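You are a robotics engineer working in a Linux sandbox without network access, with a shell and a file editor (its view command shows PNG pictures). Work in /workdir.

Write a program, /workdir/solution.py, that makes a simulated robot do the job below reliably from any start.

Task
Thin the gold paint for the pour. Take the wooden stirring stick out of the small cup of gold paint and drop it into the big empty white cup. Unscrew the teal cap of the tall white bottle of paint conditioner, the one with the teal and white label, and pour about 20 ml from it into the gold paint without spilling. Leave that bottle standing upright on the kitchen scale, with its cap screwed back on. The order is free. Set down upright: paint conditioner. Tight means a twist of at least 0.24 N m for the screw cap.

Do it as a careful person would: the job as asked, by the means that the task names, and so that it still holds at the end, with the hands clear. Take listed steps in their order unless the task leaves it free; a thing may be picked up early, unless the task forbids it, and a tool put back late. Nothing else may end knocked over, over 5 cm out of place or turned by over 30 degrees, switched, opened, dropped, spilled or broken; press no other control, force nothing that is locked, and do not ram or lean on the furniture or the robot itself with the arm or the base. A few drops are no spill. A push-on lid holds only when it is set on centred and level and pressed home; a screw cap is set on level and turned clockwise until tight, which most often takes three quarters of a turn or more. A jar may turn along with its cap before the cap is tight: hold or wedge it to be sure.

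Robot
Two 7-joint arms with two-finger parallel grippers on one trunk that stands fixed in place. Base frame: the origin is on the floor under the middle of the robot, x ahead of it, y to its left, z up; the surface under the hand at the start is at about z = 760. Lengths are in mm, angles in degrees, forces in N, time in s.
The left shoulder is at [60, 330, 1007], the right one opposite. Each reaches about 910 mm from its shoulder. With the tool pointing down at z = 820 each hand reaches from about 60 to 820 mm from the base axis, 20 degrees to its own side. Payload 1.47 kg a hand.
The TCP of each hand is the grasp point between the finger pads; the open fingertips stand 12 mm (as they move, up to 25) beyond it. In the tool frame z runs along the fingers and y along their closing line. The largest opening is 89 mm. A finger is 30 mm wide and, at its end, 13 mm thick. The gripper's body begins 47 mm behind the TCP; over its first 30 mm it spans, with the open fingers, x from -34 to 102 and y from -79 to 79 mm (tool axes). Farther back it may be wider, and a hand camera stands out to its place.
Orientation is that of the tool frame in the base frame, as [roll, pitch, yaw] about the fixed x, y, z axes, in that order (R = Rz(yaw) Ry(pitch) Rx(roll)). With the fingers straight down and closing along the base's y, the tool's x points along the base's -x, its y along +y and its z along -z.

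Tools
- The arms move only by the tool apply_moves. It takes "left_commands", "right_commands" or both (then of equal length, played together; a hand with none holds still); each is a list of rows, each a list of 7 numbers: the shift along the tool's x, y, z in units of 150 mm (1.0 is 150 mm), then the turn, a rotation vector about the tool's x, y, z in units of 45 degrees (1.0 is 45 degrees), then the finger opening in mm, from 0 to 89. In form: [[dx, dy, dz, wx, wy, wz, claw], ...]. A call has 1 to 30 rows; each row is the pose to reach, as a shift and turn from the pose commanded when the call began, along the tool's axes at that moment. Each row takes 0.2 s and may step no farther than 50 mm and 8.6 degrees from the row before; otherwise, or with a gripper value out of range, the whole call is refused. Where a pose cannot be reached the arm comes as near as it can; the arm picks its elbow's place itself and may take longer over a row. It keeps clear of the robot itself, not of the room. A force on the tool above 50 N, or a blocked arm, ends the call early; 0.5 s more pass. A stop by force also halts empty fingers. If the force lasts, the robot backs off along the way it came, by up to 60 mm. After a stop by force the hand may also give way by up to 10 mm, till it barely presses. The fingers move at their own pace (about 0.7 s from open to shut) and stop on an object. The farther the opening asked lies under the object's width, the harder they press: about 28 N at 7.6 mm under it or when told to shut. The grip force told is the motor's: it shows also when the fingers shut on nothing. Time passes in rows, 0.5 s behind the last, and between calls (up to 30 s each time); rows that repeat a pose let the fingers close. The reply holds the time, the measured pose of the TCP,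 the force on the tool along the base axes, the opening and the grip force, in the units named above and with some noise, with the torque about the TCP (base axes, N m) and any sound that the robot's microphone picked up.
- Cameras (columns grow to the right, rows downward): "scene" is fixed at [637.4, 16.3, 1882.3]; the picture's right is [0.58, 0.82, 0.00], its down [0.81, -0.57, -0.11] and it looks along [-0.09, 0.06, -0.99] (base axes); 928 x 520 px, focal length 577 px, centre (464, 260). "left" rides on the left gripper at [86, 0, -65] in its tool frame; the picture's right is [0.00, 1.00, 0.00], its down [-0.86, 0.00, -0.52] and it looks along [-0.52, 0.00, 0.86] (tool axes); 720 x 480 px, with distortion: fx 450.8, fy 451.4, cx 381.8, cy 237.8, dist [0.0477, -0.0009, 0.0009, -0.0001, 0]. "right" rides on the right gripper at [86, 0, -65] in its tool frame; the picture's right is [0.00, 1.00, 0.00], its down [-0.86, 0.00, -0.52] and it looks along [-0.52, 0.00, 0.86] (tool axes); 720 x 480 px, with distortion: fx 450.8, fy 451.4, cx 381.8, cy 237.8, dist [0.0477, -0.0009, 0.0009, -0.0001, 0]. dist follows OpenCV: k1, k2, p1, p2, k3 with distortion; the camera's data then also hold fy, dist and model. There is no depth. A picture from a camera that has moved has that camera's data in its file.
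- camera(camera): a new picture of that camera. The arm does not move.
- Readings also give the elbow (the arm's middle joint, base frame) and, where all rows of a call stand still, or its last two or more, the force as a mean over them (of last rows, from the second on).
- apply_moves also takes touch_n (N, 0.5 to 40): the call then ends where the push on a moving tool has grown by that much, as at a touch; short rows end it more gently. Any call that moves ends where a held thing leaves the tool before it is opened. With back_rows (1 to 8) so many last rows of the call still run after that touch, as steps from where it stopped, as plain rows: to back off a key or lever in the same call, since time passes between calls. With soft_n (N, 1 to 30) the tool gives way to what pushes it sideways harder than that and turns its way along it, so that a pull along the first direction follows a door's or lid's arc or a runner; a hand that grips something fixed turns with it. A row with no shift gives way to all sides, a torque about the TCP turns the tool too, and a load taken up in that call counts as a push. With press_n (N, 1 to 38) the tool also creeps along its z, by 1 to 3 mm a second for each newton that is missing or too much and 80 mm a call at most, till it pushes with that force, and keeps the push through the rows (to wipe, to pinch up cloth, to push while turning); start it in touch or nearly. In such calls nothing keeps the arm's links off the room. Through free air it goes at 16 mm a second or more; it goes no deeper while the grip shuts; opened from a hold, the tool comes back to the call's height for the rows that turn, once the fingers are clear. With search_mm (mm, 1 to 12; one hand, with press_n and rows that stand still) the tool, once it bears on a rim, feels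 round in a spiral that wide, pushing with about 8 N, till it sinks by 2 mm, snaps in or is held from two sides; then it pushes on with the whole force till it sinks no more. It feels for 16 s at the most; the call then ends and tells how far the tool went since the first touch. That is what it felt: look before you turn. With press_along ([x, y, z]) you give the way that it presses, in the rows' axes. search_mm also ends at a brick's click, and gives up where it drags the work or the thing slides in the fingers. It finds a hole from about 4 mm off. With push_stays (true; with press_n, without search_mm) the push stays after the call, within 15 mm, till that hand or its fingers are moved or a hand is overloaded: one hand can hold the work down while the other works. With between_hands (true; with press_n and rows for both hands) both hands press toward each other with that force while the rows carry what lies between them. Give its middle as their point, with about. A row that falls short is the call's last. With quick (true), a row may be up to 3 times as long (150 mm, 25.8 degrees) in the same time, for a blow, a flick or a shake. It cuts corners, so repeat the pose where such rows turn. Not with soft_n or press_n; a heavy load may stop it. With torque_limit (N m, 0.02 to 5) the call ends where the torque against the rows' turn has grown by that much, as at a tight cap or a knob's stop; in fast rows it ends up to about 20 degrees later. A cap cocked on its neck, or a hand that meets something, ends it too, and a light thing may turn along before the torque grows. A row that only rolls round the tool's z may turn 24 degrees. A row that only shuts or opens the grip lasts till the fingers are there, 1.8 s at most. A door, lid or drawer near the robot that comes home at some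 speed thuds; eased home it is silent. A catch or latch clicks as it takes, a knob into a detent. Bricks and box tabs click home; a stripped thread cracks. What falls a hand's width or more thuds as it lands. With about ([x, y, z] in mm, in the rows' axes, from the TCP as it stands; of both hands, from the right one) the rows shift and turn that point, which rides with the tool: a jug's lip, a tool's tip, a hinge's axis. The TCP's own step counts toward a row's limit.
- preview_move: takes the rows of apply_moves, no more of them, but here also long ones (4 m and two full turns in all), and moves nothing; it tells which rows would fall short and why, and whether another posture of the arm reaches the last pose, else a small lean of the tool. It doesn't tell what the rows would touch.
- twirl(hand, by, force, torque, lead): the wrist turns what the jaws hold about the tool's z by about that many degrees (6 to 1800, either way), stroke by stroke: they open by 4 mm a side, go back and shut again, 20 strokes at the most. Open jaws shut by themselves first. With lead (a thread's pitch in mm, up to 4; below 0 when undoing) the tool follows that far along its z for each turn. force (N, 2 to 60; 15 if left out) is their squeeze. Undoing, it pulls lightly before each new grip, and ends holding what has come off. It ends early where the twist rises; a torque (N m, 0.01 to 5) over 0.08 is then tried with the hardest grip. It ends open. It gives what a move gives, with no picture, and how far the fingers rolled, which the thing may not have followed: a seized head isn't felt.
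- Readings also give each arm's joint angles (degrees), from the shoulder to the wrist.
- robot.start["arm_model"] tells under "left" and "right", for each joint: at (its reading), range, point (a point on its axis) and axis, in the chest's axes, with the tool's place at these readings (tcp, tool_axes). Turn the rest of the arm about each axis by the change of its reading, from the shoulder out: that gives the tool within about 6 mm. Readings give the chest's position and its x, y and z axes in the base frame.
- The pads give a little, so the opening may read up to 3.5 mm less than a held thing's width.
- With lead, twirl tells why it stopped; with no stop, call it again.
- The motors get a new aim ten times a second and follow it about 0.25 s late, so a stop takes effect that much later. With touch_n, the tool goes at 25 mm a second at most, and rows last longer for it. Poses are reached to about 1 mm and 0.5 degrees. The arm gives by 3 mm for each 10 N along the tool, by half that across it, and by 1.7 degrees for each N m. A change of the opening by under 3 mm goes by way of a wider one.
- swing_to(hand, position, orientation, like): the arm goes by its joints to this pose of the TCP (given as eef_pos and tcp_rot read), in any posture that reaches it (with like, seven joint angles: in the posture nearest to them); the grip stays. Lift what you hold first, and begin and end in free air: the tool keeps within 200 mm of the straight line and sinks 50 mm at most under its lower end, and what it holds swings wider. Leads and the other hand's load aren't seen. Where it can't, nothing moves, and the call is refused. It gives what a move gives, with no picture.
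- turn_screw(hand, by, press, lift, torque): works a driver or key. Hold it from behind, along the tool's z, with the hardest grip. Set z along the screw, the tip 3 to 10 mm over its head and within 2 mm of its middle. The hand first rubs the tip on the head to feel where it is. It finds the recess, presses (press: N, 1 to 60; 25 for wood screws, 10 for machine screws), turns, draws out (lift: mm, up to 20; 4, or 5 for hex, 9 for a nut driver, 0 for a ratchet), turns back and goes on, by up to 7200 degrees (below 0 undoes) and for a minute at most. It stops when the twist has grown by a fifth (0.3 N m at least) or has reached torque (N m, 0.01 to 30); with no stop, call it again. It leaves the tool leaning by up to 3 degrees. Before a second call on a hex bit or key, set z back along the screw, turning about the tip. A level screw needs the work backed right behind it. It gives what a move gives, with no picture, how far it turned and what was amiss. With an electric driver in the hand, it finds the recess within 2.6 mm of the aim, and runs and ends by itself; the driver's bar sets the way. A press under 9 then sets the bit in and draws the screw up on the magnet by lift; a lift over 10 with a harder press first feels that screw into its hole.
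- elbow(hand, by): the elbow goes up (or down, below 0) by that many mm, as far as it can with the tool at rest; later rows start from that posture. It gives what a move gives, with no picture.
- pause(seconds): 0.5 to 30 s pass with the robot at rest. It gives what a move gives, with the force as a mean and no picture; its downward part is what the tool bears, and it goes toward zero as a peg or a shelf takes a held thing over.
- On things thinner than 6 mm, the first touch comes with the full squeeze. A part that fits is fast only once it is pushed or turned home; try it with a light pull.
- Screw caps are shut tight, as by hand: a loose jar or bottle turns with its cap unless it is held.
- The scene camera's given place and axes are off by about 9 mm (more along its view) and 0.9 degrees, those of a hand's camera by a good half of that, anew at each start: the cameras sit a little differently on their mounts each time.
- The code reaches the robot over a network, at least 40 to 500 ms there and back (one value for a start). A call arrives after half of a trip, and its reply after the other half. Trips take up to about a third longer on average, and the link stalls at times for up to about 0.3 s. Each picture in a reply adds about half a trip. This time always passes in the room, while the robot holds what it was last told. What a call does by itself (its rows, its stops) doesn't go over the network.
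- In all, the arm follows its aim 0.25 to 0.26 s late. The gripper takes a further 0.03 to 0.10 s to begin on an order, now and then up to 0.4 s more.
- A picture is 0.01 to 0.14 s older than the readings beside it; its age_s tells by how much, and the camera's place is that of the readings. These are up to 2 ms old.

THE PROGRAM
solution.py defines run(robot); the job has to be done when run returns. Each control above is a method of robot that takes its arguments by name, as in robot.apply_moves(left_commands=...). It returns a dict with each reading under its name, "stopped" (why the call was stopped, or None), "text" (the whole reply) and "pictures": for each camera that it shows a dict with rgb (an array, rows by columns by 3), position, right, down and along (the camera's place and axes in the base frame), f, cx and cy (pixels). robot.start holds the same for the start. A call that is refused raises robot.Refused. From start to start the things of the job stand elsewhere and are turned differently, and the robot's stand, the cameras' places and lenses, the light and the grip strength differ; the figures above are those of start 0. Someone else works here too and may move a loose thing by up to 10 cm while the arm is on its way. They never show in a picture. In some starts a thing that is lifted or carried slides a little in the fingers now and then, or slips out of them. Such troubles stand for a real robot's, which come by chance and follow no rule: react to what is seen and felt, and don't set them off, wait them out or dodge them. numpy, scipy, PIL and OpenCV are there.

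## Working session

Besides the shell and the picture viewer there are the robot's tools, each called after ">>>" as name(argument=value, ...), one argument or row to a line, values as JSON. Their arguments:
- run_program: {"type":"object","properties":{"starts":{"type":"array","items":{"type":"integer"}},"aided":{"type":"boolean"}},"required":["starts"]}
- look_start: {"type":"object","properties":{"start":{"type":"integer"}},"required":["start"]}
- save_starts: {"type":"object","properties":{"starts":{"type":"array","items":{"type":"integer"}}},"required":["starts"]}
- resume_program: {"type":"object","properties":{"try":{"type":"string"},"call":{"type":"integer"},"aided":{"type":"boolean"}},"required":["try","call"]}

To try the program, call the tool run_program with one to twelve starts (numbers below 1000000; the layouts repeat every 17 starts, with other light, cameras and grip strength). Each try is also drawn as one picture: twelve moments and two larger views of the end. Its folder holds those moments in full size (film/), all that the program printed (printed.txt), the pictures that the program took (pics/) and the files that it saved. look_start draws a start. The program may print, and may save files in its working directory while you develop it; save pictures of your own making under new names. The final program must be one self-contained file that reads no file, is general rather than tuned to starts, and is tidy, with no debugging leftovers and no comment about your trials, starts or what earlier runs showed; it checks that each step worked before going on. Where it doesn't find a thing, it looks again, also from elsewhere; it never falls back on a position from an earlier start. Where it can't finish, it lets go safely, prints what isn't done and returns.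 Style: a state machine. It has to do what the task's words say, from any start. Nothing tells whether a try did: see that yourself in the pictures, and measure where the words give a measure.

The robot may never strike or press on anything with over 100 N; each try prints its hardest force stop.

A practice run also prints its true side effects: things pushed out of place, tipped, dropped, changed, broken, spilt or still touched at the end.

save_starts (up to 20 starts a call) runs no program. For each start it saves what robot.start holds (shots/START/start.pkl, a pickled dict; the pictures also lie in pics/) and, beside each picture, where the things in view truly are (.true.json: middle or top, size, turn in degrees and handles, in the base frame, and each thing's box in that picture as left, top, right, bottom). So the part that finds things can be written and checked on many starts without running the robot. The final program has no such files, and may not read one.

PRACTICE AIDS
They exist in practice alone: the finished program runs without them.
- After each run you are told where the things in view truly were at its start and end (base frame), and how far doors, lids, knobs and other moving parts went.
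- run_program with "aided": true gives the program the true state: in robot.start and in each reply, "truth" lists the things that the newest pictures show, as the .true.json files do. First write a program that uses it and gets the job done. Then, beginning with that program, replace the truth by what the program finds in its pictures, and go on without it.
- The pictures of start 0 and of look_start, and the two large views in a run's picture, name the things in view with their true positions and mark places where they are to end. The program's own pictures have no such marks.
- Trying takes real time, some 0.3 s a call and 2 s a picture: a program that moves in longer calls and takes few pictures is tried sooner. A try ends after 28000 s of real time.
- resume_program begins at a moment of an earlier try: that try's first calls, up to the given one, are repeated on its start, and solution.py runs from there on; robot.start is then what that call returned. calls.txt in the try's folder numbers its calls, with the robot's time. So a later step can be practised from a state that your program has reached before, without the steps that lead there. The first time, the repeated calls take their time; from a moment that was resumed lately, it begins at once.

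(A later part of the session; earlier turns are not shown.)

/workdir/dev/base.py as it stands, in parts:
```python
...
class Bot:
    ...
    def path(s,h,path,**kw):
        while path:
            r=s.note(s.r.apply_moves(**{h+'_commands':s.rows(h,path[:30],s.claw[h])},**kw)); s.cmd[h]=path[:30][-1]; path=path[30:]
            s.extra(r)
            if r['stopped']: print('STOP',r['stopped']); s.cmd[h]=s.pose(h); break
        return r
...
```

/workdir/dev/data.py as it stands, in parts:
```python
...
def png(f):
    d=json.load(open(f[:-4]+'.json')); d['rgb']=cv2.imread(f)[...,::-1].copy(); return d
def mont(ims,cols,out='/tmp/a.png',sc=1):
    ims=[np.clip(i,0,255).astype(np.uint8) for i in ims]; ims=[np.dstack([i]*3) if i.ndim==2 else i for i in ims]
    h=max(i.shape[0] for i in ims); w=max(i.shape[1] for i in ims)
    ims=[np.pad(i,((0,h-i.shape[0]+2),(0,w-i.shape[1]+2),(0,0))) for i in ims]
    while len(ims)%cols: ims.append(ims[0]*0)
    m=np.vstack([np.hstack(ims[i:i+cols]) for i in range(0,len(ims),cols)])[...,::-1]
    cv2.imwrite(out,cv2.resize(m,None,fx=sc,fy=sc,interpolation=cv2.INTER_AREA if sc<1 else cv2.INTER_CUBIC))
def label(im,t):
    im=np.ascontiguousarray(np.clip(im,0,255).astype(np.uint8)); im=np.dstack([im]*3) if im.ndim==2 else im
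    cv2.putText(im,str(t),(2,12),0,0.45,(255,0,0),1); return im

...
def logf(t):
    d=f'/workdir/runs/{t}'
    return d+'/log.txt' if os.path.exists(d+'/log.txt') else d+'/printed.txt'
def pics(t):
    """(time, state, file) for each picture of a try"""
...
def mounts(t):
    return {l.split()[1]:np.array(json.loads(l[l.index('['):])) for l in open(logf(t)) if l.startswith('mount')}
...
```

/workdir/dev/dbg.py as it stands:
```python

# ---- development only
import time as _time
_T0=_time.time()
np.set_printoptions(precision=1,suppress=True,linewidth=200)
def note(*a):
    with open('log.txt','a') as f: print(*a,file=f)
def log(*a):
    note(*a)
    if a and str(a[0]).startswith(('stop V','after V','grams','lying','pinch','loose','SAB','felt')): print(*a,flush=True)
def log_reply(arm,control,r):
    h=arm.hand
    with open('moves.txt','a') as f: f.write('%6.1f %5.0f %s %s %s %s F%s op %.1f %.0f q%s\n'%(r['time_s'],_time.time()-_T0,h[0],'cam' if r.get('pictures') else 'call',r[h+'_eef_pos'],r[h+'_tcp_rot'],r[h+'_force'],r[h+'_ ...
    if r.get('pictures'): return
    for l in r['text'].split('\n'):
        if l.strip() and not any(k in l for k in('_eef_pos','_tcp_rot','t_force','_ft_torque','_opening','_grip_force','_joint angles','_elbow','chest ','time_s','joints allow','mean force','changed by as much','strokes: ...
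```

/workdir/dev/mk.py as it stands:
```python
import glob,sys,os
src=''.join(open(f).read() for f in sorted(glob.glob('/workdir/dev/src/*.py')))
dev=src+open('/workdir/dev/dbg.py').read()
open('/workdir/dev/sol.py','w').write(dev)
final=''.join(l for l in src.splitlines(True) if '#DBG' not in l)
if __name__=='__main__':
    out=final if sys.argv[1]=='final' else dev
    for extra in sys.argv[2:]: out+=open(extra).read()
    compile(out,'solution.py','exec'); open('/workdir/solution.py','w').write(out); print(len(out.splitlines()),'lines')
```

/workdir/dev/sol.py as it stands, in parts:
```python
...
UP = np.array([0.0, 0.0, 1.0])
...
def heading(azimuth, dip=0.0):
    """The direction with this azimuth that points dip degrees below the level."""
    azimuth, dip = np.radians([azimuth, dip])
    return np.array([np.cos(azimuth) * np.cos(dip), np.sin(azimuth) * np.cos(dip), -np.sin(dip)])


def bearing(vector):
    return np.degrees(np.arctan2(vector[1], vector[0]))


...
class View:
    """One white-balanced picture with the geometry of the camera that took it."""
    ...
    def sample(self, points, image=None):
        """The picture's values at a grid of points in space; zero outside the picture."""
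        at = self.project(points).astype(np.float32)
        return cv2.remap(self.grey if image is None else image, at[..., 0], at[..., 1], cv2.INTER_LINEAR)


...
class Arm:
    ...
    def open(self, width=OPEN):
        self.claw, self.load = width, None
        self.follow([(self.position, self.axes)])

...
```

View /tmp/a.png

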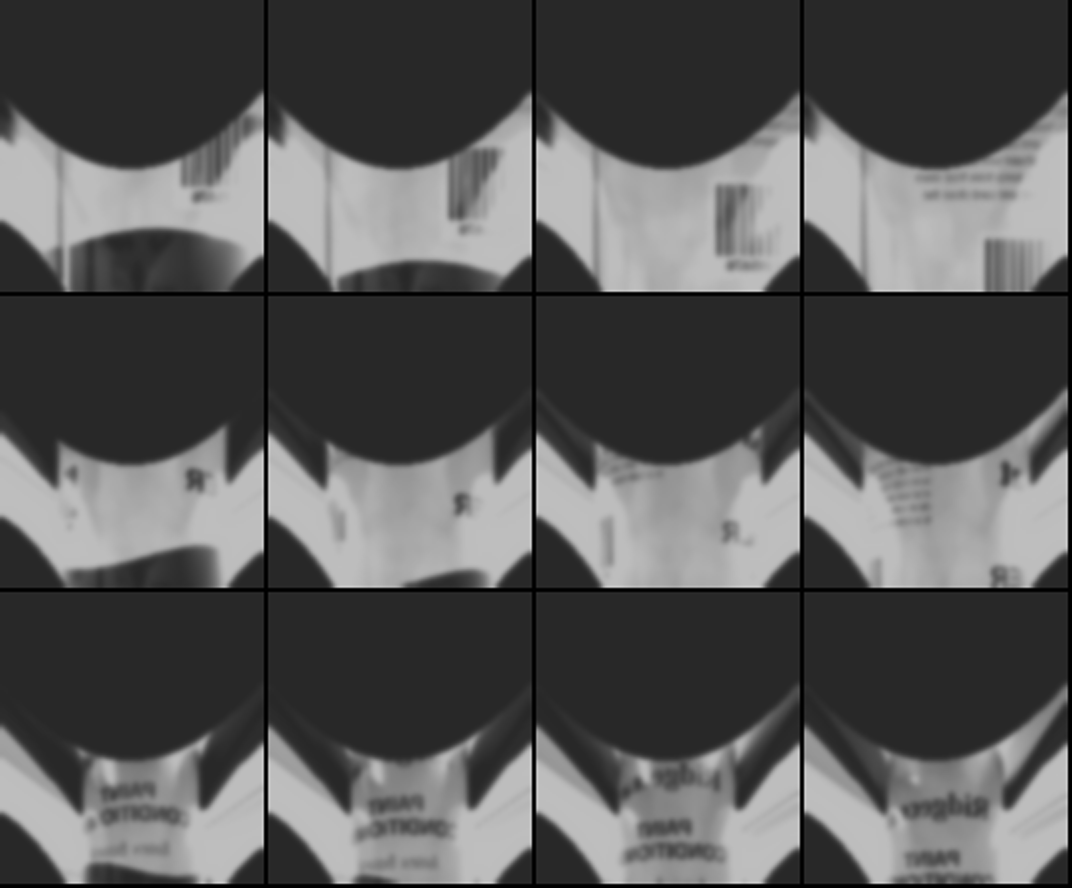

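```bash
cd /workdir/dev; cat > t22.py <<'E'
import mk
from sol import *
from data import *
ims=[]
for t in sorted(os.path.basename(d) for d in glob.glob('/workdir/runs/015_*')+glob.glob('/workdir/runs/012_*')):
    try: P=[x for x in pics(t) if x[1]=='take_bottle' and 'left' in x[2]]
    except Exception as e: print(t,e); continue
    if not P: continue
    tm,_,f=P[-1]; p=png(f); v=View(p,mounts(t)['left'])
    b=[l for l in open(logf(t)) if l.startswith('bottle [')]
    foot=np.array(re.findall(r'\[([^\]]*)\]',b[min(len(P),len(b))-1])[0].split(),float)
    az=bearing(v.origin-foot)
    ways=np.array([heading(az+s) for s in np.arange(-60,60.1,1)])
    hs=np.arange(120,25,-0.5)
    im=v.sample(foot+ways*43+hs[:,None,None]*UP,v.rgb)
    red=im[::-1,:,0]; e=hs[::-1][np.argmax(red>0.55*np.percentile(red,90),axis=0)]
    print(t,e[15:-15:10])
    ims.append(label(im,t[4:]))
mont(ims,8,sc=1.4)
E
python3 t22.py
```

```text
012_start17 [61.5 62.5 62.5 61.5 59.5 58.  56.  54.5 54.  55. ]
012_start21 [60.  58.  56.  55.  54.5 55.5 57.5 59.5 61.5 62.5]
012_start22 [58.5 54.5 55.5 54.  53.5 54.  55.5 57.5 59.5 61. ]
012_start23 [59.  61.  61.5 61.  59.5 57.5 57.5 57.5 58.  58. ]
012_start24 [53.5 53.5 54.  56.  58.  60.  61.  61.5 60.5 58.5]
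012_start25 [54.  54.  55.5 57.5 59.5 61.  62.  62.  60.5 58.5]
012_start26 [57.5 59.5 61.5 62.5 63.  62.  60.  57.5 55.5 54.5]
012_start27 [59.  57.  55.  54.  54.  55.  57.  59.  61.  61.5]
012_start28 [55.5 54.  54.  55.  57.  59.  61.  62.  62.  61. ]
012_start29 [61.5 62.5 63.  62.  60.  58.  56.  55.  55.  56. ]
012_start32 [55.  57.  59.  60.5 61.5 60.5 59.  46.5 55.5 54. ]
012_start33 [53.5 54.  55.5 57.5 59.5 61.  61.5 61.  59.5 57.5]
015_start100 [56.5 58.5 60.5 61.5 62.  61.  59.  57.5 55.5 54. ]
015_start104 [54.  55.5 57.  59.5 61.5 62.5 62.5 61.  59.5 58. ]
015_start105 [53.5 55.  57.  59.  61.  61.5 61.  59.5 57.5 55.5]
015_start106 [59.5 57.5 55.5 54.  54.  54.5 56.5 58.5 60.5 61.5]
015_start107 [57.5 56.5 55.  54.  54.  55.  56.5 59.  61.  61.5]
015_start108 [58.5 60.  61.  60.5 59.5 57.5 55.  53.5 53.  53. ]
015_start109 [53.  53.5 55.  57.  59.  60.5 61.5 61.  59.  57. ]
015_start110 [54.  54.5 56.  58.  60.  61.5 62.  61.5 60.  58. ]
015_start111 [56.5 59.  61.  62.  62.5 61.5 60.  57.5 55.5 54.5]
```

View /tmp/a.png

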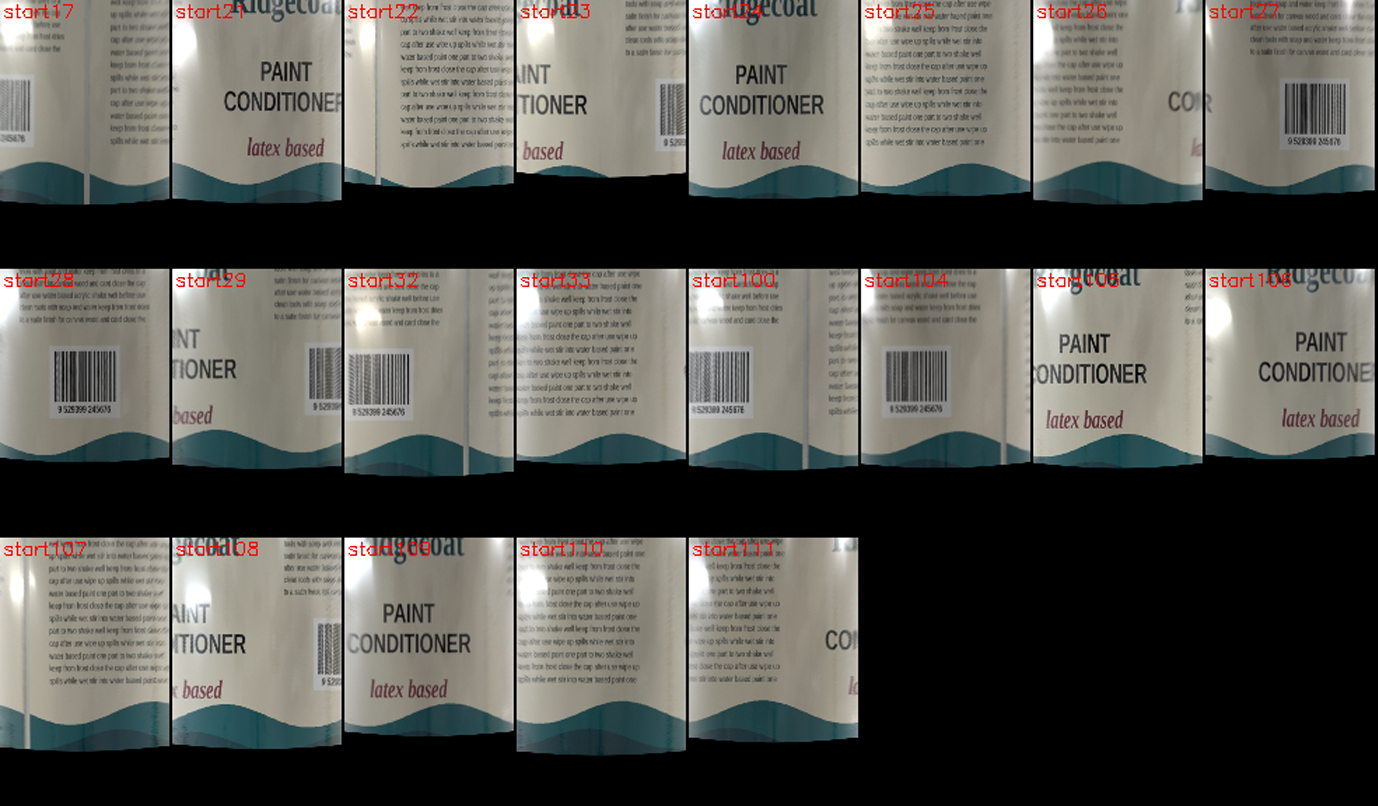

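```bash
cd /workdir/runs; for t in 015_start104 015_start105 015_start109; do echo "#### $t"; cat $t/printed.txt | cut -c1-200 | head -20; grep -n -B2 -A3 "recover_bottle" $t/log.txt | cut -c1-220 | head -40; done
```

```text
#### 015_start104
case 104
set_on_scale: the bottle slipped out of the fingers
SAB drop bottle [437.  312.4 961.4]
set_on_scale: the bottle slipped out of the fingers
recover_bottle: the hand met something beside the bottle
recover_bottle: the hand met something beside the bottle
recover_bottle: the hand met something beside the bottle
recover_bottle: the hand met something beside the bottle
recover_bottle: the hand met something beside the bottle
Giving up at the step 'recover_bottle'.
Not done: 20 ml poured, bottle on the scale, cap screwed on.
10-bottle [427.8 348.8 760. ] [-1.2  0.4 65.2]
11-== set_on_scale 107.2
12:== recover_bottle 109.2
13-bottle [430.7 351.2 778. ] [ 0.3  3.3 66.3]
14-== set_on_scale 130.7
15-SAB drop bottle [437.  312.4 961.4]
16:== recover_bottle 137.3
17:== recover_bottle 144.3
18:== recover_bottle 148.7
19:== recover_bottle 152.9
20:== recover_bottle 157.3
#### 015_start105
case 105
set_on_scale: the bottle slipped out of the fingers
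grams [624, 624]
carry_to_paint: the gold paint has been moved
carry_to_paint: the gold paint has been moved
carry_to_paint: the gold paint has been moved
carry_to_paint: the bottle slipped out of the fingers
grams [624, 624]
stop V 21.5 r 1.1 period 1.5 rem -2.5 after 22 s
after V 22.4
grams [600, 600]
grams [604, 604]
Done, with 24 ml poured.
10-bottle [412.2 173.  760. ] [ 1.9 -1.8 71.1]
11-== set_on_scale 102.0
12:== recover_bottle 106.4
13-bottle [419.9 103.2 778. ] [-0.6 -0.7 64.4]
14-== set_on_scale 130.8
15-set down [439.5 -32.  923.8] 85.2
--
32-== carry_to_paint 279.9
33-spout [870.7  12.9 858. ] -23.354397858028335
34:== recover_bottle 295.4
35-bottle [836.7 131.  800. ] [ 0.5 -1.9 66.8]
36-== set_on_scale 322.5
37-set down [441.2 -30.2 906.9] 84.8
#### 015_start109
case 109
grams [624, 624]
stop V 15.9 r 1.8 period 2.0 rem 0.8 after 12 s
after V 15.9
grams [605, 605]
SAB drop cap [ 500.1 -111.  1079. ]
screw_on: the cap slipped out of the fingers
loose cap [485.4 -95.8 778. ]
grams [609, 609]
carry_to_paint: the bottle slipped out of the fingers
grams [609, 609]
stop V 21.1 r 0.0 period 1.0 rem -2.3 after 0 s
after V 21.5
grams [606, 606]
take_cap: the right arm was stopped (stopped in row 7 (right hand): the force on the tool passed its limit at 50 N (the readings are from after the stop) (hand on the other arm); the commanded pose is
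take_cap: the right arm was stopped (stopped in row 3 (right hand): the force on the tool passed its limit at 52 N (the readings are from after the stop) (hand on the other arm); the commanded pose is
take_cap: the right arm was stopped (stopped in row 3 (right hand): the force on the tool passed its limit at 54 N (the readings are from after the stop) (hand on the other arm); the commanded pose is
take_cap: the right arm was stopped (stopped in row 2 (right hand): the force on the tool passed its limit at 57 N (the readings are from after the stop) (hand on the other arm); the commanded pose is
take_cap: the right arm fell short of a pose
Giving up at the step 'take_cap'.
52-hold [ 0.1 -0.1  1.1]
53-spout [872.9  30.4 858. ] -24.244952691581872
54:== recover_bottle 389.5
55-bottle [537.  -30.9 778. ] [-0.3 -0.7 71.4]
56-== set_on_scale 412.8
57-set down [537.6 -28.9 906.2] 82.5
```

```bash
cd /workdir/runs; show(){ awk -v a=$2 -v b=$3 '$1>=a && $1<=b' $1/moves.txt | grep " l " | cut -c1-130; }; echo 104; show 015_start104 105 112; show 015_start104 128 146; echo 105; show 015_start105 100 109;  show 015_start105 245 298; echo 109; show 015_start109 386 392; grep -n "left the tool" */calls.txt | head; sed -n 1,3p 015_start109/calls.txt | cut -c1-200
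```

```text
104
 105.5   327 l call [428.0, 348.1, 888.2] [43.0, 89.7, -20.1] F[0.7, -1.1, -0.8] op 88.7 0 q[-10, 25, -34, 141, 79, 108, 14]
 107.2   334 l call [428.3, 348.6, 888.3] [21.6, 89.7, -41.4] F[0.2, 0.9, 0.3] op 83.7 28 q[-10, 25, -34, 141, 80, 108, 14]
 109.2   342 l call [429.8, 348.5, 938.7] [20.4, 89.6, -42.5] F[1.5, 0.3, 2.9] op 78.8 28 q[-8, 14, -37, 144, 78, 105, 22]
 110.2   347 l call [429.3, 348.0, 937.1] [95.2, 89.7, 32.3] F[2.2, 0.6, 1.0] op 88.7 0 q[-8, 13, -37, 144, 78, 104, 22]
 111.8   354 l call [429.3, 347.9, 937.1] [95.0, 89.7, 32.2] F[1.8, 0.4, 1.6] op 88.7 0 q[-8, 13, -37, 144, 78, 104, 22]
 128.5   414 l call [431.8, 350.5, 905.9] [-39.3, 89.7, -102.3] F[1.1, 0.3, -0.7] op 83.5 28 q[-9, 21, -36, 142, 79, 107, 18]
 129.7   419 l call [432.1, 350.9, 938.9] [42.0, 89.9, -20.9] F[0.0, -0.1, -6.2] op 83.5 28 q[-8, 14, -37, 143, 78, 105, 23]
 130.7   424 l call [431.5, 350.2, 961.2] [52.8, 89.8, -10.0] F[0.4, 0.9, -7.0] op 83.5 28 q[-8, 9, -38, 144, 77, 103, 26]
 131.7   428 l call [437.0, 312.4, 961.4] [-70.0, 89.6, -132.8] F[-0.2, 0.0, -7.4] op 83.5 28 q[-4, 4, -35, 149, 81, 98, 27]
 132.7   432 l call [437.1, 312.5, 961.7] [-67.2, 89.7, -130.0] F[-0.5, 0.2, 1.0] op 88.6 0 q[-4, 4, -35, 149, 81, 98, 27]
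 134.3   437 l call [437.0, 312.5, 961.5] [-71.7, 89.7, -134.5] F[-0.6, -1.3, 0.7] op 88.6 0 q[-4, 4, -35, 149, 81, 98, 27]
 135.9   442 l call [437.7, 313.0, 966.0] [22.8, 89.6, -40.0] F[-0.6, 0.4, 9.9] op 38.2 27 q[-4, 4, -35, 148, 81, 98, 27]
 137.3   448 l call [452.9, 241.8, 969.9] [135.3, 87.1, 72.8] F[0.7, 5.8, 22.6] op 37.1 23 q[3, -4, -27, 154, 91, 85, 28]
 138.5   453 l call [448.0, 236.7, 959.9] [169.2, 89.8, 106.8] F[0.4, 0.9, 1.4] op 88.7 0 q[3, -2, -27, 155, 93, 88, 26]
 140.2   458 l call [447.9, 236.6, 959.8] [169.8, 89.8, 107.3] F[0.5, -0.5, 1.4] op 88.7 0 q[3, -2, -27, 155, 93, 88, 26]
 142.8   467 l call [420.4, 302.8, 959.3] [-31.9, 89.9, -94.3] F[-1.3, 0.1, 0.6] op 88.7 0 q[-5, 1, -34, 153, 80, 96, 26]
 144.3   471 l call [421.1, 303.9, 947.4] [42.8, 89.8, -19.6] F[1.3, -0.3, -0.6] op 88.7 0 q[-5, 4, -34, 152, 80, 97, 24]
 145.1   474 l call [421.2, 304.0, 947.4] [37.9, 89.9, -24.5] F[1.0, 0.6, 0.5] op 88.7 0 q[-5, 4, -34, 152, 80, 97, 24]
105
 100.7   294 l call [411.2, 170.9, 887.7] [179.5, 89.8, 89.0] F[0.0, 0.5, 0.8] op 88.8 0 q[-3, 22, -12, 139, 77, 99, 17]
 102.0   300 l call [410.9, 171.3, 887.9] [175.8, 89.8, 85.5] F[1.2, -0.8, 1.0] op 85.1 28 q[-3, 22, -12, 139, 77, 99, 17]
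 103.3   306 l call [411.3, 172.3, 916.2] [-164.8, 89.8, 104.8] F[0.0, -0.5, -6.2] op 85.1 28 q[-3, 17, -12, 141, 77, 99, 21]
 104.4   310 l call [411.3, 171.0, 937.5] [-161.7, 89.8, 108.0] F[0.4, -0.2, -6.4] op 85.1 28 q[-3, 13, -12, 142, 77, 99, 24]
 106.4   317 l call [420.4, 97.5, 940.0] [75.3, 89.7, -6.1] F[-1.0, 1.6, 3.4] op 79.1 28 q[4, 6, -6, 150, 97, 88, 23]
 107.5   323 l call [420.2, 97.3, 937.6] [89.5, 89.7, 8.2] F[0.6, -0.4, -0.3] op 88.9 0 q[4, 7, -6, 150, 97, 88, 23]
 245.9  1106 l call [438.6, -36.7, 960.7] [81.9, 89.9, 16.6] F[-0.1, -0.2, -6.7] op 85.4 28 q[19, 3, 12, 149, 142, 67, 16]
 247.3  1112 l call [499.3, 17.2, 961.2] [-10.9, 89.9, -69.6] F[0.2, -0.1, -5.9] op 85.4 28 q[14, 5, 7, 146, 139, 67, 18]
 248.8  1118 l call [555.7, 65.4, 961.2] [123.2, 89.7, 71.6] F[0.4, 0.9, -5.8] op 85.4 28 q[11, 8, 4, 141, 139, 66, 19]
 250.3  1124 l call [615.0, 116.5, 960.5] [-87.9, 89.5, -132.9] F[-0.5, 0.5, -6.4] op 84.9 27 q[8, 13, 1, 134, 139, 64, 21]
 251.8  1136 l call [660.1, 154.4, 959.2] [72.4, 89.6, 32.7] F[-1.2, -0.2, -5.1] op 84.9 27 q[6, 18, 0, 128, 141, 63, 20]
 253.2  1147 l call [707.0, 195.3, 958.4] [-108.9, 89.8, -143.4] F[-0.2, -0.1, -6.2] op 84.9 26 q[4, 23, -2, 121, 142, 60, 22]
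 264.6  1195 l call [706.7, 194.9, 961.5] [-89.4, 89.8, -124.0] F[0.8, 0.3, -6.1] op 84.9 27 q[4, 22, -2, 121, 142, 60, 22]
 266.6  1209 l call [751.2, 193.6, 964.0] [-119.4, 89.8, -150.1] F[0.4, 0.1, -6.6] op 84.9 27 q[6, 28, -2, 111, 147, 54, 22]
 277.9  1264 l call [751.7, 193.4, 962.8] [-15.6, 89.7, -46.3] F[0.0, 0.0, -3.0] op 84.9 27 q[6, 28, -2, 111, 147, 55, 22]
 278.8  1271 l call [764.7, 185.1, 961.7] [-140.7, 89.8, -169.9] F[-0.3, 0.5, 0.0] op 84.9 27 q[7, 30, -1, 108, 150, 52, 21]
 279.9  1280 l call [764.3, 184.5, 958.9] [-166.5, 89.6, 164.3] F[0.1, -0.4, -3.4] op 84.9 26 q[7, 30, -1, 108, 150, 52, 20]
 291.1  1331 l call [764.9, 183.5, 960.6] [153.4, 89.6, 124.3] F[-0.8, -0.1, -6.3] op 84.9 27 q[7, 30, -1, 108, 150, 52, 20]
 292.3  1339 l call [770.8, 160.9, 961.6] [-160.5, 89.8, 175.9] F[0.3, -0.5, -4.6] op 84.9 27 q[10, 31, 0, 106, 162, 48, 13]
 294.2  1352 l call [840.7, 129.4, 962.5] [7.1, 89.5, -16.2] F[0.5, 0.3, 2.7] op 84.3 27 q[12, 44, 0, 84, 162, 40, 14]
 295.4  1357 l call [840.8, 129.2, 962.5] [7.7, 89.5, -15.5] F[-1.9, -0.3, 2.8] op 84.3 26 q[12, 44, 0, 84, 163, 39, 13]
109
 388.2  1704 l call [536.8, -30.4, 940.8] [49.4, 89.7, -9.5] F[1.7, -0.7, 0.5] op 82.9 27 q[20, 16, 6, 134, 143, 65, 16]
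 389.5  1709 l call [536.8, -30.4, 940.8] [48.5, 89.7, -10.4] F[0.9, -0.4, 3.4] op 82.9 28 q[20, 16, 6, 134, 143, 65, 16]
1 1.7 s swing_to
2 3.0 s pause
3 3.4 s camera
```

```bash
cd /workdir/runs; for d in 0{05,06,07,08,09,10,11,12,15}_*; do [ -d $d ] || continue; f=$d/log.txt; [ -f $f ] || f=$d/printed.txt; echo "$d $(grep -E '^set down|slipped|^aim' $f | sed -E 's/set down \[[^]]* ([0-9.]+) ?\] ([0-9.]+)/sd \1(\2)/; s/aim \[[^]]*\] (\[[^]]*\]).*/aim\1/' | cut -c1-50 | tr '\n' ' ')"; done
```

```text
005_start0 
006_start0 
007_start0 
008_start11 
008_start14 
008_start3 
010_start0 aim [873.2  81.4 858. ] None 0.409573 aim [873.3  81.2 858. ] None 0.4912141 aim [873.1  81.3 858. ] None 0.38549644 
010_start13 aim [823.3 -19.2 858. ] None 0.51222754 aim [823.4 -19.  858. ] None 0.4618934 aim [823.4 -19.2 858. ] None 0.49040842 
010_start14 aim [873.8  82.3 858. ] None 0.66534793 aim [873.7  82.3 858. ] None 0.64057934 aim [873.6  82.2 858. ] None 0.6642853 
010_start3 aim [774.1  32.8 858. ] None 0.60727155 aim [773.9  32.8 858. ] None 0.60034287 aim [774.3  32.6 858. ] None 0.5887647 
011_start0 carry_to_paint: the bottle slipped out of the fing 
011_start1 aim[-96.5   2.1   0.6] 
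011_start11 
011_start13 aim[-98.3   3.7   0. ] 
011_start14 aim[-96.9   3.1   4.3] 
011_start2 aim[-93.2   2.5  -1.4] 
012_start17 sd 905.9(84.8) aim[-97.6   1.6  -1.5] sd 906.8(84.9) 
012_start21 sd 905.3(84.4) aim[-98.7   2.9  -1.5] sd 905.6(84.5) 
012_start22 sd 906.1(84.1) aim[-97.3   3.4   0.1] sd 906.4(84.0) 
012_start23 sd 905.6(84.7) aim[-98.6   4.6  -0.8] sd 905.5(84.6) 
012_start24 sd 906.3(84.0) aim[-97.4   3.8  -1.7] sd 906.5(83.5) 
012_start25 sd 905.9(82.9) aim[-99.9   3.3  -1.7] sd 905.7(82.5) 
012_start26 sd 906.8(83.4) aim[-96.    3.1  -1.5] sd 907.2(82.7) 
012_start27 sd 905.6(85.5) aim[-98.7   2.2  -1.2] sd 906.1(85.3) 
012_start28 sd 905.9(85.4) aim[-100.9    4.9   -2. ] sd 907.3(84.9) 
012_start29 sd 906.3(85.3) aim[-92.7   4.2  -0.9] sd 911.4(85.0) 
012_start32 sd 905.6(85.2) aim[-97.3   1.7  -0.7] sd 905.7(84.7) 
012_start33 sd 905.(82.9) aim[-99.3   2.7  -0.4] sd 905.9(82.5) 
015_start100 sd 905.1(84.3) aim[-93.4   1.   -2.5] sd 908.1(82.5) 
015_start101 
015_start102 
015_start103 
015_start104 
015_start105 sd 923.8(85.2) sd 906.9(84.8) aim[-94.8   1.8   3.1] sd 910.8(83.1) 
015_start106 sd 907.4(84.9) aim[-78.2   3.5   0.6] sd 927.(82.9) 
015_start107 sd 906.4(84.5) 
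015_start108 sd 905.4(84.5) 
015_start109 sd 906.5(82.8) aim[-98.4   2.4  -0.6] sd 905.8(83.0) sd 906.2(82.5) aim[-68.9   2.2  -0.2] sd 938.4(82.6) 
015_start110 sd 911.3(82.3) aim[-97.4   2.9  -1.3] sd 906.4(82.6) aim[-92.9   3.5  -4.3] sd 916.5(82.4) 
015_start111 sd 905.6(84.2) 
```

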